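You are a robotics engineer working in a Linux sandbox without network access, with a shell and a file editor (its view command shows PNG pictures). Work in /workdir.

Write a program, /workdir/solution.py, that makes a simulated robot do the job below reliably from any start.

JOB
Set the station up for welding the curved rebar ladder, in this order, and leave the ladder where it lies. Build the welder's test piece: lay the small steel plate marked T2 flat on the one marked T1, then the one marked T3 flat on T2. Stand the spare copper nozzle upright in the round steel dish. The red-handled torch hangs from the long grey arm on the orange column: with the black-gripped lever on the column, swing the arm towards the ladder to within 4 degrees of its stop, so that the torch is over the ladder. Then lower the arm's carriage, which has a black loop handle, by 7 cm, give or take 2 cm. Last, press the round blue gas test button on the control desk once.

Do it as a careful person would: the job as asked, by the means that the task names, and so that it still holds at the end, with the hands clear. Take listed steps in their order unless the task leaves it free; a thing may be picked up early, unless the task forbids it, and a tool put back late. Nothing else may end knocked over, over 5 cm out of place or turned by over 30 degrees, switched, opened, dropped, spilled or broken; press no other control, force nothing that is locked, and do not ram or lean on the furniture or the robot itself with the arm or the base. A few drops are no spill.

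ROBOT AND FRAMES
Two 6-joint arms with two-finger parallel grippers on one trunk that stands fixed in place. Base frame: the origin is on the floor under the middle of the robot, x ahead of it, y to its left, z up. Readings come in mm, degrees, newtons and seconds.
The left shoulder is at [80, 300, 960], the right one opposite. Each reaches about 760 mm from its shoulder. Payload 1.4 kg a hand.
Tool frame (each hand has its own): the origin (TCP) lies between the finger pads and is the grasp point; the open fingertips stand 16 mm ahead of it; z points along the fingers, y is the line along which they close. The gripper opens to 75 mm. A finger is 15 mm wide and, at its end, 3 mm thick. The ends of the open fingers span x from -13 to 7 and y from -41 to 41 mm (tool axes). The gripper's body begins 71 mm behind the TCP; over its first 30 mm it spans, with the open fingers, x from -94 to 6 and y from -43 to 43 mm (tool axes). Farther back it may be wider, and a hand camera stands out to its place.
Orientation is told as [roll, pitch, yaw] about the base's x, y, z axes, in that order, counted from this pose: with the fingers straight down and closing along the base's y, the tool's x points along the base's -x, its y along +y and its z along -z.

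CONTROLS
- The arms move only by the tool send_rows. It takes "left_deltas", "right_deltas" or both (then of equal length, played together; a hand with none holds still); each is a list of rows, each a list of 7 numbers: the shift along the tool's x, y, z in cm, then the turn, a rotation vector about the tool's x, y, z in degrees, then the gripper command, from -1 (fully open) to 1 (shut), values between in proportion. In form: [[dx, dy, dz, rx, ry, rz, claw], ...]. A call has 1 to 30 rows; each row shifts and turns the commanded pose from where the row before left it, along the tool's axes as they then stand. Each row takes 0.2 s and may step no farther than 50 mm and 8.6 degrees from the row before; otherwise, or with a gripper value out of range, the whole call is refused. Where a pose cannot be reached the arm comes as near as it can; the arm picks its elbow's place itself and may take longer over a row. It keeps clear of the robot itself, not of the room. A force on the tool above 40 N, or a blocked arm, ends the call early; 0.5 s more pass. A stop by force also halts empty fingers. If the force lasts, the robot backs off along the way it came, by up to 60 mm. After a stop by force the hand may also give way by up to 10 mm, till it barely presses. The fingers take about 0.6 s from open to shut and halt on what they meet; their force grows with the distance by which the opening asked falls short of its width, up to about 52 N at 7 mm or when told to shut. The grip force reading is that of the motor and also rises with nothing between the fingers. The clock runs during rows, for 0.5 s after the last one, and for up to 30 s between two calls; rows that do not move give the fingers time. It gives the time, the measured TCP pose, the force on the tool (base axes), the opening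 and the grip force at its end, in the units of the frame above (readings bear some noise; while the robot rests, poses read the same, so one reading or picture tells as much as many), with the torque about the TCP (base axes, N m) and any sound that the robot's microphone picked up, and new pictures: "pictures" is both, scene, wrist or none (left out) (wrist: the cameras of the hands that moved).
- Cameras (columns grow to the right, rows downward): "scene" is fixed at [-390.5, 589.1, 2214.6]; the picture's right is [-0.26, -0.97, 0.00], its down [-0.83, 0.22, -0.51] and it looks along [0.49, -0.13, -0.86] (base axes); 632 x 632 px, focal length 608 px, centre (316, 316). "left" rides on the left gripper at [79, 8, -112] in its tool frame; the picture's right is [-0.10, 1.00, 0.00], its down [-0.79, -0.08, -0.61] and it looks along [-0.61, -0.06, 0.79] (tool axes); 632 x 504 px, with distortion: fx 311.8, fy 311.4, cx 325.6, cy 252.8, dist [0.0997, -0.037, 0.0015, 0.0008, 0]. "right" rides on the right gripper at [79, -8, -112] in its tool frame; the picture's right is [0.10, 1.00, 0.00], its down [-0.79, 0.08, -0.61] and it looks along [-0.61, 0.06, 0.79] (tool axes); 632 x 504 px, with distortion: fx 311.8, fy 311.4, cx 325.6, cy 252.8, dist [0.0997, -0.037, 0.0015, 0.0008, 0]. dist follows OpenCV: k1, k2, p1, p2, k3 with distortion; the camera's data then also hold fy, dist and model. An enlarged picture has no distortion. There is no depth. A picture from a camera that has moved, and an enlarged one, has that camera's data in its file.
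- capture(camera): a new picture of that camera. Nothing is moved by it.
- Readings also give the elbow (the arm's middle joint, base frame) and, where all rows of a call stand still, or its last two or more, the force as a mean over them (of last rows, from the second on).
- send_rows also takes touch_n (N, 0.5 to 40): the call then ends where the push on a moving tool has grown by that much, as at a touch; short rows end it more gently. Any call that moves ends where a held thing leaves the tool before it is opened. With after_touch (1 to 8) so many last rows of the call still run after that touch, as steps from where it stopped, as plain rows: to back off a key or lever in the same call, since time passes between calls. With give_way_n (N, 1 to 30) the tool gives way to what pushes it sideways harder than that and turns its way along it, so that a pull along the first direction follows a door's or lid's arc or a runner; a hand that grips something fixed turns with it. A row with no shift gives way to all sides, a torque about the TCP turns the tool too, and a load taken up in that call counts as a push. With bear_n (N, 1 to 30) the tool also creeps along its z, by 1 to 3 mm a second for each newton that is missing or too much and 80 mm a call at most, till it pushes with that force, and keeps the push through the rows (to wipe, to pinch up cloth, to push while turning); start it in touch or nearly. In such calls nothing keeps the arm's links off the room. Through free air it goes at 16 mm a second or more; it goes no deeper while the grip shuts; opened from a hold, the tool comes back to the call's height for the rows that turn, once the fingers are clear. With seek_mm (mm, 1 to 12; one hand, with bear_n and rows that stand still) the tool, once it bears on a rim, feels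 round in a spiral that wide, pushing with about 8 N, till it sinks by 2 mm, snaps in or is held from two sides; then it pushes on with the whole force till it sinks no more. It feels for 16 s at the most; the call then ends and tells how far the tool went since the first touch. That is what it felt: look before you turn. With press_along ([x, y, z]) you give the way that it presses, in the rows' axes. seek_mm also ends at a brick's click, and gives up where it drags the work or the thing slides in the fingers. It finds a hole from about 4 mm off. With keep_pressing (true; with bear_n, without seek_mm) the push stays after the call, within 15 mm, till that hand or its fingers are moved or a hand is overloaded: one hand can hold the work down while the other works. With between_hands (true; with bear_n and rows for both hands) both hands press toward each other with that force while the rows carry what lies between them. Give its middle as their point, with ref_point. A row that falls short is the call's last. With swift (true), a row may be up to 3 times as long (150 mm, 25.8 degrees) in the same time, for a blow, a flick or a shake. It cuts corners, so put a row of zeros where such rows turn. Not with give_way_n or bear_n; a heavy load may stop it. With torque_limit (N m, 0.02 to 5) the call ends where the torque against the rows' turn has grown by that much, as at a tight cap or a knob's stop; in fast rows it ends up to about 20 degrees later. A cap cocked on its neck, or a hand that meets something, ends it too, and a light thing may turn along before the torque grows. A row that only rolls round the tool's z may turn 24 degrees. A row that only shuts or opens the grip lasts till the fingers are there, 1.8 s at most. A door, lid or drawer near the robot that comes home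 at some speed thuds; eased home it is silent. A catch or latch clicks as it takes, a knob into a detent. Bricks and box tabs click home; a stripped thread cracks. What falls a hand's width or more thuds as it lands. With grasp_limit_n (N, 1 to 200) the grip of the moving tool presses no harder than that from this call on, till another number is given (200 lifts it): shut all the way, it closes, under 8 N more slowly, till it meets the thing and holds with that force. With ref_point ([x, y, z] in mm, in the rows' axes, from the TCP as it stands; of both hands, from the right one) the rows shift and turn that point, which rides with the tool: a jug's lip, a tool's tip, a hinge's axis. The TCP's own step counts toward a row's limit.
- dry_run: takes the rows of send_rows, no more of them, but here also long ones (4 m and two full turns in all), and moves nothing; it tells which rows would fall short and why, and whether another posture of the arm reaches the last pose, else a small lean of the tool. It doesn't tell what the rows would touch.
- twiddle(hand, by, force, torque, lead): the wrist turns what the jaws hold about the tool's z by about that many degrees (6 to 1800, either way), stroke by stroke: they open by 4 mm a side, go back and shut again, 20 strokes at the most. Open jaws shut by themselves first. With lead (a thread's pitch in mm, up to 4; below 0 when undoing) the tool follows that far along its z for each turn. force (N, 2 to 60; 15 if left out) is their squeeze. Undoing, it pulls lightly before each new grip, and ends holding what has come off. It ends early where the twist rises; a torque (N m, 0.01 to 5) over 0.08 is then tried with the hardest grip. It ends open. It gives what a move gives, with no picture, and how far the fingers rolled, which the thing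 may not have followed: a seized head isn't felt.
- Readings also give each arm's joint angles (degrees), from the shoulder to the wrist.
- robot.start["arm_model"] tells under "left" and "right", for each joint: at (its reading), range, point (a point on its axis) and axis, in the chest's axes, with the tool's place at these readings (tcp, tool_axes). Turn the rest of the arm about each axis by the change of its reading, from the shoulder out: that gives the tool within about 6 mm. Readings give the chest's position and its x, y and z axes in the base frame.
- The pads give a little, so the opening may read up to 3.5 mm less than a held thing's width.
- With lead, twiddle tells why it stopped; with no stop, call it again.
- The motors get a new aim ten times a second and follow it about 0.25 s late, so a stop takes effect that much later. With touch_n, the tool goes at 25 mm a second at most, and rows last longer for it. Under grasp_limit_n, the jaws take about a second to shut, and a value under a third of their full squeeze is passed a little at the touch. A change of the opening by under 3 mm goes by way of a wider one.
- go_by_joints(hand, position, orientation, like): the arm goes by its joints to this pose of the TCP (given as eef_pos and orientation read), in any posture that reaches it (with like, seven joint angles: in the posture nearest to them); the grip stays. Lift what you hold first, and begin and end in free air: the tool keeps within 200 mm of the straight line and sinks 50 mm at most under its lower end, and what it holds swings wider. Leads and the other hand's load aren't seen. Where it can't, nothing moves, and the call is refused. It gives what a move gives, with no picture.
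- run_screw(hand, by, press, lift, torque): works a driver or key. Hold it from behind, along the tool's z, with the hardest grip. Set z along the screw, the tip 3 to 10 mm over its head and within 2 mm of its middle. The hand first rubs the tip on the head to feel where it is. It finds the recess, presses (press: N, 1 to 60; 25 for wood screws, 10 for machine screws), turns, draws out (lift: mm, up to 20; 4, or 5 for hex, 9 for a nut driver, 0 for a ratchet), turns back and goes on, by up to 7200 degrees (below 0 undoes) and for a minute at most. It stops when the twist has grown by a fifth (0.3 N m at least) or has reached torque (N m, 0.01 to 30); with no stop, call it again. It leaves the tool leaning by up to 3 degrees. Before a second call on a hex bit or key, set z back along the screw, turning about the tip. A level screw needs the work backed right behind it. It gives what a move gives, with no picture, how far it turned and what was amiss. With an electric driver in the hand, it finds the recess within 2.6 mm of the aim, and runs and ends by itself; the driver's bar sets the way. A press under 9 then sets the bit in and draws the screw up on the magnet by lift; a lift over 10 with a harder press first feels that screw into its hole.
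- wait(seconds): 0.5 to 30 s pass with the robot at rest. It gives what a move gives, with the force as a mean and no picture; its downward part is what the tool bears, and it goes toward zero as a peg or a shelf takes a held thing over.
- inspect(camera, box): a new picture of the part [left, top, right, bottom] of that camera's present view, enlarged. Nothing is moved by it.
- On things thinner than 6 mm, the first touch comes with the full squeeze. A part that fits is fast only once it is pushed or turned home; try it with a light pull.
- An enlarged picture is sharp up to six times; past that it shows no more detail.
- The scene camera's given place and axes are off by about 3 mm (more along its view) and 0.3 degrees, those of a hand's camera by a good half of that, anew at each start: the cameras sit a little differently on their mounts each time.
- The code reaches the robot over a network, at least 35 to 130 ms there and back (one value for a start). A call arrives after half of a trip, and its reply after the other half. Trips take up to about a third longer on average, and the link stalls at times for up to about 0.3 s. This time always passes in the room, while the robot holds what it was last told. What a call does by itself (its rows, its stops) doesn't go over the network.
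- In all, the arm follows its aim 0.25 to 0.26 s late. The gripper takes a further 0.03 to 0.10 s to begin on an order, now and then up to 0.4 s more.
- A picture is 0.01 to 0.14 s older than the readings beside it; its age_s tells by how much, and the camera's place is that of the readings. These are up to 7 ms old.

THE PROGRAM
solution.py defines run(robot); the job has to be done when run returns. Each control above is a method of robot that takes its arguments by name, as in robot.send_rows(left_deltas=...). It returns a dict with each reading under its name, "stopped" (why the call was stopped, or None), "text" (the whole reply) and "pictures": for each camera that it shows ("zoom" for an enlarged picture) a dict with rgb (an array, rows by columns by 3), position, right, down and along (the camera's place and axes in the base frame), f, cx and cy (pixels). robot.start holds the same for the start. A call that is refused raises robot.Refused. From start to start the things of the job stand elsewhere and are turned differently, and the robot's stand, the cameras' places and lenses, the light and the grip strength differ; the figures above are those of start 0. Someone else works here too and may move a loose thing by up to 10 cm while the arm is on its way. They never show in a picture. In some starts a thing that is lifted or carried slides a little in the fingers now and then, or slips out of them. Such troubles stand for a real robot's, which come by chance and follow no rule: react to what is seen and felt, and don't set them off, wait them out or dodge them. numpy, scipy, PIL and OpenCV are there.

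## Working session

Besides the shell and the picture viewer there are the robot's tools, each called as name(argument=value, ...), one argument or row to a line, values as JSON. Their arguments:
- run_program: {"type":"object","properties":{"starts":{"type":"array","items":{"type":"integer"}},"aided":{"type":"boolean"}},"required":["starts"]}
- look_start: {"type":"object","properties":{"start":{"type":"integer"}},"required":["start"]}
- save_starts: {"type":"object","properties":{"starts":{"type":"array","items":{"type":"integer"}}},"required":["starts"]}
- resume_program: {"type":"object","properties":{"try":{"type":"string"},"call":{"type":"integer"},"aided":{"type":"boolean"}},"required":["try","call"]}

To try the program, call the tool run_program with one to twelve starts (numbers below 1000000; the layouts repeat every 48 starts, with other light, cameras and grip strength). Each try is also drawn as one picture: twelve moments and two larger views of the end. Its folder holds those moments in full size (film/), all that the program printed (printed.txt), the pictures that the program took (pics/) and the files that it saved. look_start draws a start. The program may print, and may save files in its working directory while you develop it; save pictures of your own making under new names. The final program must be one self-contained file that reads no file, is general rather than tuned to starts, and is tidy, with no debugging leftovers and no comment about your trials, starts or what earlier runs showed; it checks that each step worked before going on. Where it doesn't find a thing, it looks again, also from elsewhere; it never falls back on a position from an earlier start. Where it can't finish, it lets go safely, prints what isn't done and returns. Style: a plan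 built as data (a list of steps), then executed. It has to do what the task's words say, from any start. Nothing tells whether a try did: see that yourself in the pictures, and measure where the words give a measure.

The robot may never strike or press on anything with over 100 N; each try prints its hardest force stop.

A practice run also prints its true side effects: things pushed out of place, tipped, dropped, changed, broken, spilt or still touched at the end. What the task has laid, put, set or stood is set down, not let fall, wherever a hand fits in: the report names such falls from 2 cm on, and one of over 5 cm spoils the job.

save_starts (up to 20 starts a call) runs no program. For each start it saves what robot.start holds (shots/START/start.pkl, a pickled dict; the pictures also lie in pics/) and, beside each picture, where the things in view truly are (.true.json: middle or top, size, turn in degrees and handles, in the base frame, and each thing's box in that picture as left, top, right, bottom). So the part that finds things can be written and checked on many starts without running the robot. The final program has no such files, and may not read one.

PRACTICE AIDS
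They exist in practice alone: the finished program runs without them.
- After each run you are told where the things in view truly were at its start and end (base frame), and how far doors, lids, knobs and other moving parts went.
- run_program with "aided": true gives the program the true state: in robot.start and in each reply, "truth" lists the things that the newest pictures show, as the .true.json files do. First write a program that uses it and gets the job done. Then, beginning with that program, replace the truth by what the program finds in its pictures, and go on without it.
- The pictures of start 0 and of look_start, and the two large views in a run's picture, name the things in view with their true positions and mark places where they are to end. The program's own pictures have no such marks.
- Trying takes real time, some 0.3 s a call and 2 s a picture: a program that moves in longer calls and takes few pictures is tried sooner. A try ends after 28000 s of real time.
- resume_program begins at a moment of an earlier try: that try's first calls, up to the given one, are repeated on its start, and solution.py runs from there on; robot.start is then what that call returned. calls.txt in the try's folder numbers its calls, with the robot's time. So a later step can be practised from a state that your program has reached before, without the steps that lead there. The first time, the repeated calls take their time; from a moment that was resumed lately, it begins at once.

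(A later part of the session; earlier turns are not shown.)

run_program(
  starts=[28,29,30,31,32,33,34,35],
  aided=true,
)

```text
start 28: the program ran to its end; ended at 618 s after 312 calls; force stops 0; side effects: none; picture: runs/032_start28/film.png
truly, at the start (base frame, mm): steel test coupon middle [524.0, -48.0, 905.0], turned 161.0 degrees; steel test coupon middle [673.0, -101.0, 905.0], turned -95.0 degrees; steel test coupon middle [646.0, -197.0, 905.0], turned 130.0 degrees; copper gas nozzle middle [702.0, -527.0, 936.0], turned 1.0 degrees; steel parts dish middle [492.0, -328.0, 921.0], turned -21.0 degrees; torch swing lever middle [273.0, 852.0, 1192.0], turned to 25.0 degrees (shut 0.0, open 32.0); torch lift carriage middle [279.0, 809.0, 1257.0], slid to 90.0 (shut -8.0, open 100.0); gas test button middle [18.0, 625.0, 930.0], slid to -0.0 (shut 0.0, open 5.0); curved rebar ladder middle [1295.0, -395.0, 913.0], turned 180.0 degrees; wire brush middle [605.0, 360.0, 920.0], turned -87.0 degrees; spanner middle [665.0, 290.0, 904.0], turned -96.0 degrees; weld button middle [110.0, 625.0, 930.0], slid to -0.0 (shut 0.0, open 5.0)
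truly, at the end (base frame, mm): steel test coupon middle [675.0, -100.0, 915.0], turned 85.0 degrees; steel test coupon middle [673.0, -101.0, 905.0], turned -95.0 degrees; steel test coupon middle [673.0, -97.0, 925.0], turned 84.0 degrees; copper gas nozzle middle [495.0, -328.0, 951.0], turned 21.0 degrees; steel parts dish middle [492.0, -328.0, 921.0], turned -21.0 degrees; torch swing lever middle [270.0, 853.0, 1192.0], turned to 0.0 degrees (shut 0.0, open 32.0); torch lift carriage middle [257.0, 811.0, 1186.0], slid to 18.5 (shut -8.0, open 100.0); gas test button middle [18.0, 625.0, 930.0], slid to -0.0 (shut 0.0, open 5.0); curved rebar ladder middle [1295.0, -395.0, 913.0], turned 180.0 degrees; weld button middle [110.0, 625.0, 930.0], slid to -0.0 (shut 0.0, open 5.0); pusher valve knob middle [110.0, 715.0, 938.0], turned to 0.0 degrees (shut 0.0, open 76.0); bend button middle [-74.0, 625.0, 930.0], slid to -0.0 (shut 0.0, open 5.0); clamp valve knob middle [18.0, 715.0, 938.0], turned to 0.0 degrees (shut 0.0, open 76.0); torch arm middle [336.0, 752.0, 1270.0], slid to 100.0 (shut 0.0, open 220.0); current dial middle [-74.0, 715.0, 941.0], turned to 0.0 degrees (shut 0.0, open 240.0); return button middle [-166.0, 625.0, 930.0], slid to -0.0 (shut 0.0, open 5.0)
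truly, parts that move: torch swing lever turns from 0 (shut) to 32 (open) degrees: 25 at the start, 0 to 25 on the way, 0 at the end; torch lift carriage slides from -8 (shut) to 100 (open) mm: 90 at the start, 18.5 to 90 on the way, 18.5 at the end; gas test button slides from 0 (shut) to 5 (open) mm: -0 at the start, -0 to 5 on the way, -0 at the end; weld button slides from 0 (shut) to 5 (open) mm: -0 at the start, -0 to -0 on the way, -0 at the end; pusher valve knob turns from 0 (shut) to 76 (open) degrees: 0 at the start, 0 to 0 on the way, 0 at the end; bend button slides from 0 (shut) to 5 (open) mm: -0 at the start, -0 to -0 on the way, -0 at the end; clamp valve knob turns from 0 (shut) to 76 (open) degrees: 0 at the start, 0 to 0 on the way, 0 at the end; current dial turns from 0 (shut) to 240 (open) degrees: 0 at the start, 0 to 0 on the way, 0 at the end
lay plate T2 on T1: the right arm was stopped: stopped in row 5 (right hand): the held thing left the tool; the commanded pose is now the measured one

start 29: the program ran to its end; ended at 434 s after 215 calls; force stops 0; side effects: none; picture: runs/032_start29/film.png
truly, at the start (base frame, mm): steel test coupon middle [383.0, 169.0, 905.0], turned 106.0 degrees; steel test coupon middle [500.0, 101.0, 905.0], turned -152.0 degrees; steel test coupon middle [379.0, -83.0, 905.0], turned -172.0 degrees; copper gas nozzle middle [504.0, -417.0, 936.0], turned -20.0 degrees; steel parts dish middle [573.0, -284.0, 921.0], turned -88.0 degrees; torch swing lever middle [273.0, 952.0, 1192.0], turned to 25.0 degrees (shut 0.0, open 32.0); torch lift carriage middle [279.0, 909.0, 1257.0], slid to 90.0 (shut -8.0, open 100.0); gas test button middle [18.0, 725.0, 930.0], slid to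 -0.0 (shut 0.0, open 5.0); curved rebar ladder middle [1295.0, -295.0, 913.0], turned 180.0 degrees; wire brush middle [605.0, 460.0, 920.0], turned -87.0 degrees; spanner middle [665.0, 390.0, 904.0], turned -96.0 degrees
truly, at the end (base frame, mm): steel test coupon middle [501.0, 99.0, 915.0], turned -153.0 degrees; steel test coupon middle [500.0, 101.0, 905.0], turned -152.0 degrees; steel test coupon middle [502.0, 101.0, 925.0], turned -153.0 degrees; copper gas nozzle middle [576.0, -283.0, 951.0], turned -11.0 degrees; steel parts dish middle [573.0, -284.0, 921.0], turned -88.0 degrees; torch swing lever middle [270.0, 953.0, 1192.0], turned to 0.0 degrees (shut 0.0, open 32.0); torch lift carriage middle [257.0, 911.0, 1189.0], slid to 22.0 (shut -8.0, open 100.0); gas test button middle [18.0, 725.0, 930.0], slid to -0.0 (shut 0.0, open 5.0); curved rebar ladder middle [1295.0, -295.0, 913.0], turned 180.0 degrees; weld button middle [110.0, 725.0, 930.0], slid to -0.0 (shut 0.0, open 5.0); wire brush middle [605.0, 460.0, 920.0], turned -87.0 degrees; pusher valve knob middle [110.0, 815.0, 938.0], turned to 0.0 degrees (shut 0.0, open 76.0); torch arm middle [336.0, 852.0, 1274.0], slid to 100.0 (shut 0.0, open 220.0); spanner middle [665.0, 390.0, 904.0], turned -96.0 degrees; clamp valve knob middle [18.0, 815.0, 938.0], turned to 0.0 degrees (shut 0.0, open 76.0); bend button middle [-74.0, 725.0, 930.0], slid to -0.0 (shut 0.0, open 5.0)
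truly, parts that move: torch swing lever turns from 0 (shut) to 32 (open) degrees: 25 at the start, 0 to 25 on the way, 0 at the end; torch lift carriage slides from -8 (shut) to 100 (open) mm: 90 at the start, 22 to 90 on the way, 22 at the end; gas test button slides from 0 (shut) to 5 (open) mm: -0 at the start, -0 to 2.5 on the way, -0 at the end; weld button slides from 0 (shut) to 5 (open) mm: -0 at the start, -0 to -0 on the way, -0 at the end; pusher valve knob turns from 0 (shut) to 76 (open) degrees: 0 at the start, 0 to 0 on the way, 0 at the end; clamp valve knob turns from 0 (shut) to 76 (open) degrees: 0 at the start, 0 to 0 on the way, 0 at the end; near outer centring finger slides from 0 (shut) to 170 (open) mm: 0 at the start, 0 to 0 on the way, 0 at the end; bend button slides from 0 (shut) to 5 (open) mm: -0 at the start, -0 to -0 on the way, -0 at the end
lay plate T3 on T2: the right arm was stopped: out of reach

start 30: the program ran to its end; ended at 414 s after 223 calls; force stops 0; side effects: none; picture: runs/032_start30/film.png
truly, at the start (base frame, mm): steel test coupon middle [557.0, 197.0, 905.0], turned -156.0 degrees; steel test coupon middle [639.0, 52.0, 905.0], turned 162.0 degrees; steel test coupon middle [517.0, -32.0, 905.0], turned -99.0 degrees; copper gas nozzle middle [518.0, -370.0, 936.0], turned 96.0 degrees; steel parts dish middle [613.0, -238.0, 921.0], turned 89.0 degrees; torch swing lever middle [273.0, 952.0, 1192.0], turned to 25.0 degrees (shut 0.0, open 32.0); torch lift carriage middle [279.0, 909.0, 1257.0], slid to 90.0 (shut -8.0, open 100.0); gas test button middle [18.0, 725.0, 930.0], slid to -0.0 (shut 0.0, open 5.0); curved rebar ladder middle [1295.0, -295.0, 913.0], turned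 180.0 degrees; wire brush middle [605.0, 460.0, 920.0], turned -87.0 degrees; spanner middle [665.0, 390.0, 904.0], turned -96.0 degrees
truly, at the end (base frame, mm): steel test coupon middle [645.0, 49.0, 915.0], turned 163.0 degrees; steel test coupon middle [639.0, 52.0, 905.0], turned 162.0 degrees; steel test coupon middle [651.0, 48.0, 925.0], turned -17.0 degrees; copper gas nozzle middle [599.0, -237.0, 951.0], turned 121.0 degrees; steel parts dish middle [613.0, -238.0, 921.0], turned 89.0 degrees; torch swing lever middle [270.0, 953.0, 1192.0], turned to 0.0 degrees (shut 0.0, open 32.0); torch lift carriage middle [257.0, 911.0, 1191.0], slid to 24.1 (shut -8.0, open 100.0); gas test button middle [18.0, 725.0, 930.0], slid to -0.0 (shut 0.0, open 5.0); curved rebar ladder middle [1295.0, -295.0, 913.0], turned 180.0 degrees; weld button middle [110.0, 725.0, 930.0], slid to -0.0 (shut 0.0, open 5.0); wire brush middle [605.0, 460.0, 920.0], turned -87.0 degrees; pusher valve knob middle [110.0, 815.0, 938.0], turned to 0.0 degrees (shut 0.0, open 76.0); spanner middle [665.0, 390.0, 904.0], turned -96.0 degrees; torch arm middle [336.0, 852.0, 1276.0], slid to 100.0 (shut 0.0, open 220.0); clamp valve knob middle [18.0, 815.0, 938.0], turned to 0.0 degrees (shut 0.0, open 76.0)
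truly, parts that move: torch swing lever turns from 0 (shut) to 32 (open) degrees: 25 at the start, -0 to 25 on the way, 0 at the end; torch lift carriage slides from -8 (shut) to 100 (open) mm: 90 at the start, 24.1 to 90 on the way, 24.1 at the end; gas test button slides from 0 (shut) to 5 (open) mm: -0 at the start, -0 to 4.9 on the way, -0 at the end; weld button slides from 0 (shut) to 5 (open) mm: -0 at the start, -0 to -0 on the way, -0 at the end; pusher valve knob turns from 0 (shut) to 76 (open) degrees: 0 at the start, 0 to 0 on the way, 0 at the end; clamp valve knob turns from 0 (shut) to 76 (open) degrees: 0 at the start, 0 to 0 on the way, 0 at the end; near outer centring finger slides from 0 (shut) to 170 (open) mm: 0 at the start, 0 to 0 on the way, 0 at the end; bend button slides from 0 (shut) to 5 (open) mm: -0 at the start, -0 to -0 on the way, -0 at the end

start 31: the program ran to its end; ended at 408 s after 216 calls; force stops 0; side effects: none; picture: runs/032_start31/film.png
truly, at the start (base frame, mm): steel test coupon middle [513.0, -515.0, 905.0], turned 59.0 degrees; steel test coupon middle [375.0, -498.0, 905.0], turned -48.0 degrees; steel test coupon middle [445.0, -575.0, 905.0], turned -65.0 degrees; copper gas nozzle middle [112.0, -704.0, 936.0], turned 87.0 degrees; steel parts dish middle [260.0, -610.0, 921.0], turned -88.0 degrees; torch swing lever middle [867.0, 197.0, 1192.0], turned to 25.0 degrees (shut 0.0, open 32.0); torch lift carriage middle [840.0, 162.0, 1257.0], slid to 90.0 (shut -8.0, open 100.0); gas test button middle [525.0, 217.0, 930.0], slid to -0.0 (shut 0.0, open 5.0); curved rebar ladder middle [707.0, -1407.0, 913.0], turned 135.0 degrees; return button middle [395.0, 347.0,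 930.0], slid to -0.0 (shut 0.0, open 5.0); bend button middle [460.0, 282.0, 930.0], slid to -0.0 (shut 0.0, open 5.0); welder switch middle [459.0, 411.0, 938.0], turned to 0.0 degrees (shut 0.0, open 76.0); emergency stop button middle [269.0, 481.0, 960.0], slid to 0.0 (shut 0.0, open 7.0); current dial middle [524.0, 346.0, 941.0], turned to 0.0 degrees (shut 0.0, open 240.0); main switch middle [394.0, 476.0, 938.0], turned to 0.0 degrees (shut 0.0, open 76.0); clamp valve knob middle [589.0, 281.0, 938.0], turned to 0.0 degrees (shut 0.0, open 76.0)
truly, at the end (base frame, mm): steel test coupon middle [376.0, -499.0, 915.0], turned 132.0 degrees; steel test coupon middle [375.0, -498.0, 905.0], turned -48.0 degrees; steel test coupon middle [375.0, -498.0, 925.0], turned -49.0 degrees; copper gas nozzle middle [262.0, -613.0, 951.0], turned 117.0 degrees; steel parts dish middle [260.0, -610.0, 921.0], turned -88.0 degrees; torch swing lever middle [865.0, 200.0, 1192.0], turned to 0.0 degrees (shut 0.0, open 32.0); torch lift carriage middle [826.0, 179.0, 1186.0], slid to 18.6 (shut -8.0, open 100.0); gas test button middle [525.0, 217.0, 930.0], slid to -0.0 (shut 0.0, open 5.0); curved rebar ladder middle [707.0, -1407.0, 913.0], turned 135.0 degrees; emergency stop button middle [269.0, 481.0, 960.0], slid to 0.0 (shut 0.0, open 7.0); air gauge needle middle [348.0, 569.0, 988.0], turned to -0.0 degrees (shut 0.0, open 270.0); ammeter needle middle [404.0, 513.0, 988.0], turned to -0.0 degrees (shut 0.0, open 270.0); main switch middle [394.0, 476.0, 938.0], turned to 0.0 degrees (shut 0.0, open 76.0); return button middle [395.0, 347.0, 930.0], slid to -0.0 (shut 0.0, open 5.0); air supply lever middle [167.0, 611.0, 893.0], turned to 0.0 degrees (shut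 0.0, open 90.0); welder switch middle [459.0, 411.0, 938.0], turned to 0.0 degrees (shut 0.0, open 76.0)
truly, parts that move: torch swing lever turns from 0 (shut) to 32 (open) degrees: 25 at the start, -0 to 25 on the way, 0 at the end; torch lift carriage slides from -8 (shut) to 100 (open) mm: 90 at the start, 18.6 to 90 on the way, 18.6 at the end; gas test button slides from 0 (shut) to 5 (open) mm: -0 at the start, -0 to 5 on the way, -0 at the end; return button slides from 0 (shut) to 5 (open) mm: -0 at the start, -0 to -0 on the way, -0 at the end; bend button slides from 0 (shut) to 5 (open) mm: -0 at the start, -0 to -0 on the way, -0 at the end; welder switch turns from 0 (shut) to 76 (open) degrees: 0 at the start, 0 to 0 on the way, 0 at the end; emergency stop button slides from 0 (shut) to 7 (open) mm: 0 at the start, 0 to 0 on the way, 0 at the end; current dial turns from 0 (shut) to 240 (open) degrees: 0 at the start, 0 to 0 on the way, 0 at the end

start 32: the program ran to its end; ended at 500 s after 258 calls; force stops 0; side effects: none; picture: runs/032_start32/film.png
truly, at the start (base frame, mm): steel test coupon middle [679.0, 23.0, 905.0], turned -110.0 degrees; steel test coupon middle [553.0, -86.0, 905.0], turned -17.0 degrees; steel test coupon middle [587.0, -244.0, 905.0], turned -21.0 degrees; copper gas nozzle middle [696.0, -511.0, 936.0], turned -66.0 degrees; steel parts dish middle [600.0, -391.0, 921.0], turned -179.0 degrees; torch swing lever middle [473.0, 852.0, 1192.0], turned to 25.0 degrees (shut 0.0, open 32.0); torch lift carriage middle [479.0, 809.0, 1257.0], slid to 90.0 (shut -8.0, open 100.0); gas test button middle [218.0, 625.0, 930.0], slid to -0.0 (shut 0.0, open 5.0); curved rebar ladder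 middle [1495.0, -395.0, 913.0], turned 180.0 degrees; ribbed cross bar middle [681.0, -174.0, 904.0], turned -88.0 degrees; weld button middle [310.0, 625.0, 930.0], slid to -0.0 (shut 0.0, open 5.0); ribbed cross bar middle [711.0, -162.0, 904.0], turned -89.0 degrees; ribbed cross bar middle [741.0, -150.0, 904.0], turned -91.0 degrees; wire brush middle [805.0, 360.0, 920.0], turned -87.0 degrees; bend button middle [126.0, 625.0, 930.0], slid to -0.0 (shut 0.0, open 5.0); pusher valve knob middle [310.0, 715.0, 938.0], turned to 0.0 degrees (shut 0.0, open 76.0)
truly, at the end (base frame, mm): steel test coupon middle [553.0, -86.0, 905.0], turned -17.0 degrees; steel test coupon middle [562.0, -90.0, 925.0], turned 44.0 degrees; copper gas nozzle middle [606.0, -390.0, 951.0], turned -77.0 degrees; steel parts dish middle [600.0, -391.0, 921.0], turned -179.0 degrees; torch swing lever middle [470.0, 853.0, 1192.0], turned to 0.0 degrees (shut 0.0, open 32.0); torch lift carriage middle [457.0, 811.0, 1185.0], slid to 18.0 (shut -8.0, open 100.0); gas test button middle [218.0, 625.0, 930.0], slid to -0.0 (shut 0.0, open 5.0); curved rebar ladder middle [1495.0, -395.0, 913.0], turned 180.0 degrees; weld button middle [310.0, 625.0, 930.0], slid to -0.0 (shut 0.0, open 5.0); pusher valve knob middle [310.0, 715.0, 938.0], turned to 0.0 degrees (shut 0.0, open 76.0); bend button middle [126.0, 625.0, 930.0], slid to -0.0 (shut 0.0, open 5.0); clamp valve knob middle [218.0, 715.0, 938.0], turned to 0.0 degrees (shut 0.0, open 76.0); current dial middle [126.0, 715.0, 941.0], turned to 0.0 degrees (shut 0.0, open 240.0); return button middle [34.0, 625.0, 930.0], slid to -0.0 (shut 0.0, open 5.0); welder switch middle [34.0, 715.0, 938.0], turned to 0.0 degrees (shut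 0.0, open 76.0); torch arm middle [536.0, 752.0, 1270.0], slid to 100.0 (shut 0.0, open 220.0)
truly, parts that move: torch swing lever turns from 0 (shut) to 32 (open) degrees: 25 at the start, -0 to 25 on the way, 0 at the end; torch lift carriage slides from -8 (shut) to 100 (open) mm: 90 at the start, 18 to 90 on the way, 18 at the end; gas test button slides from 0 (shut) to 5 (open) mm: -0 at the start, -0 to 5 on the way, -0 at the end; weld button slides from 0 (shut) to 5 (open) mm: -0 at the start, -0 to -0 on the way, -0 at the end; bend button slides from 0 (shut) to 5 (open) mm: -0 at the start, -0 to -0 on the way, -0 at the end; pusher valve knob turns from 0 (shut) to 76 (open) degrees: 0 at the start, 0 to 0 on the way, 0 at the end; return button slides from 0 (shut) to 5 (open) mm: -0 at the start, -0 to -0 on the way, -0 at the end; clamp valve knob turns from 0 (shut) to 76 (open) degrees: 0 at the start, 0 to 0 on the way, 0 at the end
lay plate T3 on T2: T3 is no longer where it was

start 33: the program ran to its end; ended at 466 s after 252 calls; force stops 0; side effects: none; picture: runs/032_start33/film.png
truly, at the start (base frame, mm): steel test coupon middle [669.0, 47.0, 905.0], turned 46.0 degrees; steel test coupon middle [677.0, -193.0, 905.0], turned -145.0 degrees; steel test coupon middle [536.0, -224.0, 905.0], turned -43.0 degrees; copper gas nozzle middle [574.0, -560.0, 936.0], turned 30.0 degrees; steel parts dish middle [638.0, -374.0, 921.0], turned 177.0 degrees; torch swing lever middle [473.0, 852.0, 1192.0], turned to 25.0 degrees (shut 0.0, open 32.0); torch lift carriage middle [479.0, 809.0, 1257.0], slid to 90.0 (shut -8.0, open 100.0); gas test button middle [218.0, 625.0, 930.0], slid to -0.0 (shut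 0.0, open 5.0); curved rebar ladder middle [1495.0, -395.0, 913.0], turned 180.0 degrees; weld button middle [310.0, 625.0, 930.0], slid to -0.0 (shut 0.0, open 5.0); ribbed cross bar middle [759.0, -174.0, 904.0], turned -88.0 degrees; wire brush middle [805.0, 360.0, 920.0], turned -87.0 degrees; ribbed cross bar middle [789.0, -162.0, 904.0], turned -89.0 degrees; bend button middle [126.0, 625.0, 930.0], slid to -0.0 (shut 0.0, open 5.0); pusher valve knob middle [310.0, 715.0, 938.0], turned to 0.0 degrees (shut 0.0, open 76.0); ribbed cross bar middle [819.0, -150.0, 904.0], turned -91.0 degrees
truly, at the end (base frame, mm): steel test coupon middle [680.0, -192.0, 915.0], turned 36.0 degrees; steel test coupon middle [677.0, -193.0, 905.0], turned -145.0 degrees; steel test coupon middle [687.0, -191.0, 925.0], turned 35.0 degrees; copper gas nozzle middle [640.0, -372.0, 951.0], turned 55.0 degrees; steel parts dish middle [638.0, -374.0, 921.0], turned 177.0 degrees; torch swing lever middle [470.0, 853.0, 1192.0], turned to 0.0 degrees (shut 0.0, open 32.0); torch lift carriage middle [457.0, 811.0, 1186.0], slid to 18.3 (shut -8.0, open 100.0); gas test button middle [218.0, 625.0, 930.0], slid to -0.0 (shut 0.0, open 5.0); curved rebar ladder middle [1495.0, -395.0, 913.0], turned 180.0 degrees; weld button middle [310.0, 625.0, 930.0], slid to -0.0 (shut 0.0, open 5.0); pusher valve knob middle [310.0, 715.0, 938.0], turned to 0.0 degrees (shut 0.0, open 76.0); bend button middle [126.0, 625.0, 930.0], slid to -0.0 (shut 0.0, open 5.0); clamp valve knob middle [218.0, 715.0, 938.0], turned to 0.0 degrees (shut 0.0, open 76.0); current dial middle [126.0, 715.0, 941.0], turned to 0.0 degrees (shut 0.0, open 240.0); return button middle [34.0, 625.0, 930.0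], slid to -0.0 (shut 0.0, open 5.0); welder switch middle [34.0, 715.0, 938.0], turned to 0.0 degrees (shut 0.0, open 76.0)
truly, parts that move: torch swing lever turns from 0 (shut) to 32 (open) degrees: 25 at the start, -0 to 25 on the way, 0 at the end; torch lift carriage slides from -8 (shut) to 100 (open) mm: 90 at the start, 18.3 to 90 on the way, 18.3 at the end; gas test button slides from 0 (shut) to 5 (open) mm: -0 at the start, -0 to 5 on the way, -0 at the end; weld button slides from 0 (shut) to 5 (open) mm: -0 at the start, -0 to -0 on the way, -0 at the end; bend button slides from 0 (shut) to 5 (open) mm: -0 at the start, -0 to -0 on the way, -0 at the end; pusher valve knob turns from 0 (shut) to 76 (open) degrees: 0 at the start, 0 to 0 on the way, 0 at the end; return button slides from 0 (shut) to 5 (open) mm: -0 at the start, -0 to -0 on the way, -0 at the end; clamp valve knob turns from 0 (shut) to 76 (open) degrees: 0 at the start, 0 to 0 on the way, 0 at the end

start 34: the program ran to its end; ended at 467 s after 226 calls; force stops 0; side effects: none; picture: runs/032_start34/film.png
truly, at the start (base frame, mm): steel test coupon middle [621.0, 32.0, 905.0], turned -21.0 degrees; steel test coupon middle [528.0, -45.0, 905.0], turned -80.0 degrees; steel test coupon middle [551.0, -129.0, 905.0], turned -172.0 degrees; copper gas nozzle middle [572.0, -542.0, 936.0], turned -107.0 degrees; steel parts dish middle [560.0, -330.0, 921.0], turned 84.0 degrees; torch swing lever middle [473.0, 852.0, 1192.0], turned to 25.0 degrees (shut 0.0, open 32.0); torch lift carriage middle [479.0, 809.0, 1257.0], slid to 90.0 (shut -8.0, open 100.0); gas test button middle [218.0, 625.0, 930.0], slid to -0.0 (shut 0.0, open 5.0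); curved rebar ladder middle [1495.0, -395.0, 913.0], turned 180.0 degrees; weld button middle [310.0, 625.0, 930.0], slid to -0.0 (shut 0.0, open 5.0); ribbed cross bar middle [662.0, -174.0, 904.0], turned -88.0 degrees; wire brush middle [805.0, 360.0, 920.0], turned -87.0 degrees; ribbed cross bar middle [692.0, -162.0, 904.0], turned -89.0 degrees; bend button middle [126.0, 625.0, 930.0], slid to -0.0 (shut 0.0, open 5.0); pusher valve knob middle [310.0, 715.0, 938.0], turned to 0.0 degrees (shut 0.0, open 76.0); ribbed cross bar middle [722.0, -150.0, 904.0], turned -91.0 degrees
truly, at the end (base frame, mm): steel test coupon middle [527.0, -49.0, 915.0], turned -80.0 degrees; steel test coupon middle [528.0, -45.0, 905.0], turned -80.0 degrees; steel test coupon middle [530.0, -49.0, 925.0], turned -109.0 degrees; copper gas nozzle middle [567.0, -329.0, 951.0], turned -86.0 degrees; steel parts dish middle [560.0, -330.0, 921.0], turned 84.0 degrees; torch swing lever middle [470.0, 853.0, 1192.0], turned to 0.0 degrees (shut 0.0, open 32.0); torch lift carriage middle [457.0, 811.0, 1185.0], slid to 17.6 (shut -8.0, open 100.0); gas test button middle [218.0, 625.0, 930.0], slid to -0.0 (shut 0.0, open 5.0); curved rebar ladder middle [1495.0, -395.0, 913.0], turned 180.0 degrees; weld button middle [310.0, 625.0, 930.0], slid to -0.0 (shut 0.0, open 5.0); pusher valve knob middle [310.0, 715.0, 938.0], turned to 0.0 degrees (shut 0.0, open 76.0); bend button middle [126.0, 625.0, 930.0], slid to -0.0 (shut 0.0, open 5.0); clamp valve knob middle [218.0, 715.0, 938.0], turned to 0.0 degrees (shut 0.0, open 76.0); current dial middle [126.0, 715.0, 941.0], turned to 0.0 degrees (shut 0.0, open 240.0); return button middle [34.0, 625.0, 930.0], slid to -0.0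 (shut 0.0, open 5.0); welder switch middle [34.0, 715.0, 938.0], turned to 0.0 degrees (shut 0.0, open 76.0)
truly, parts that move: torch swing lever turns from 0 (shut) to 32 (open) degrees: 25 at the start, -0 to 25 on the way, 0 at the end; torch lift carriage slides from -8 (shut) to 100 (open) mm: 90 at the start, 17.6 to 90 on the way, 17.6 at the end; gas test button slides from 0 (shut) to 5 (open) mm: -0 at the start, -0 to 4 on the way, -0 at the end; weld button slides from 0 (shut) to 5 (open) mm: -0 at the start, -0 to -0 on the way, -0 at the end; bend button slides from 0 (shut) to 5 (open) mm: -0 at the start, -0 to -0 on the way, -0 at the end; pusher valve knob turns from 0 (shut) to 76 (open) degrees: 0 at the start, 0 to 0 on the way, 0 at the end; return button slides from 0 (shut) to 5 (open) mm: -0 at the start, -0 to -0 on the way, -0 at the end; clamp valve knob turns from 0 (shut) to 76 (open) degrees: 0 at the start, 0 to 0 on the way, 0 at the end
lay plate T2 on T1: the left hand cannot reach along its way

start 35: the program ran to its end; ended at 461 s after 255 calls; force stops 0; side effects: none; picture: runs/032_start35/film.png
truly, at the start (base frame, mm): steel test coupon middle [561.0, 45.0, 905.0], turned 0.0 degrees; steel test coupon middle [539.0, -62.0, 905.0], turned 131.0 degrees; steel test coupon middle [664.0, -223.0, 905.0], turned -100.0 degrees; copper gas nozzle middle [565.0, -465.0, 936.0], turned 123.0 degrees; steel parts dish middle [699.0, -446.0, 921.0], turned 19.0 degrees; torch swing lever middle [473.0, 852.0, 1192.0], turned to 25.0 degrees (shut 0.0, open 32.0); torch lift carriage middle [479.0, 809.0, 1257.0], slid to 90.0 (shut -8.0, open 100.0); gas test button middle [218.0, 625.0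, 930.0], slid to -0.0 (shut 0.0, open 5.0); curved rebar ladder middle [1495.0, -395.0, 913.0], turned 180.0 degrees; weld button middle [310.0, 625.0, 930.0], slid to -0.0 (shut 0.0, open 5.0); ribbed cross bar middle [722.0, -174.0, 904.0], turned -88.0 degrees; ribbed cross bar middle [752.0, -162.0, 904.0], turned -89.0 degrees; wire brush middle [805.0, 360.0, 920.0], turned -87.0 degrees; ribbed cross bar middle [782.0, -150.0, 904.0], turned -91.0 degrees; bend button middle [126.0, 625.0, 930.0], slid to -0.0 (shut 0.0, open 5.0); pusher valve knob middle [310.0, 715.0, 938.0], turned to 0.0 degrees (shut 0.0, open 76.0)
truly, at the end (base frame, mm): steel test coupon middle [539.0, -62.0, 905.0], turned 131.0 degrees; steel test coupon middle [543.0, -69.0, 925.0], turned -49.0 degrees; copper gas nozzle middle [704.0, -446.0, 951.0], turned 134.0 degrees; steel parts dish middle [699.0, -446.0, 921.0], turned 19.0 degrees; torch swing lever middle [470.0, 853.0, 1192.0], turned to 0.0 degrees (shut 0.0, open 32.0); torch lift carriage middle [457.0, 811.0, 1190.0], slid to 23.0 (shut -8.0, open 100.0); gas test button middle [218.0, 625.0, 930.0], slid to -0.0 (shut 0.0, open 5.0); curved rebar ladder middle [1495.0, -395.0, 913.0], turned 180.0 degrees; weld button middle [310.0, 625.0, 930.0], slid to -0.0 (shut 0.0, open 5.0); pusher valve knob middle [310.0, 715.0, 938.0], turned to 0.0 degrees (shut 0.0, open 76.0); bend button middle [126.0, 625.0, 930.0], slid to -0.0 (shut 0.0, open 5.0); clamp valve knob middle [218.0, 715.0, 938.0], turned to 0.0 degrees (shut 0.0, open 76.0); current dial middle [126.0, 715.0, 941.0], turned to 0.0 degrees (shut 0.0, open 240.0); return button middle [34.0, 625.0, 930.0], slid to -0.0 (shut 0.0, open 5.0); welder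 switch middle [34.0, 715.0, 938.0], turned to 0.0 degrees (shut 0.0, open 76.0); torch arm middle [536.0, 752.0, 1275.0], slid to 100.0 (shut 0.0, open 220.0)
truly, parts that move: torch swing lever turns from 0 (shut) to 32 (open) degrees: 25 at the start, -0 to 25 on the way, 0 at the end; torch lift carriage slides from -8 (shut) to 100 (open) mm: 90 at the start, 23 to 90 on the way, 23 at the end; gas test button slides from 0 (shut) to 5 (open) mm: -0 at the start, -0 to 5 on the way, -0 at the end; weld button slides from 0 (shut) to 5 (open) mm: -0 at the start, -0 to -0 on the way, -0 at the end; bend button slides from 0 (shut) to 5 (open) mm: -0 at the start, -0 to -0 on the way, -0 at the end; pusher valve knob turns from 0 (shut) to 76 (open) degrees: 0 at the start, 0 to 0 on the way, 0 at the end; return button slides from 0 (shut) to 5 (open) mm: -0 at the start, -0 to -0 on the way, -0 at the end; clamp valve knob turns from 0 (shut) to 76 (open) degrees: 0 at the start, 0 to 0 on the way, 0 at the end
lay plate T2 on T1: T2 is no longer where it was
```

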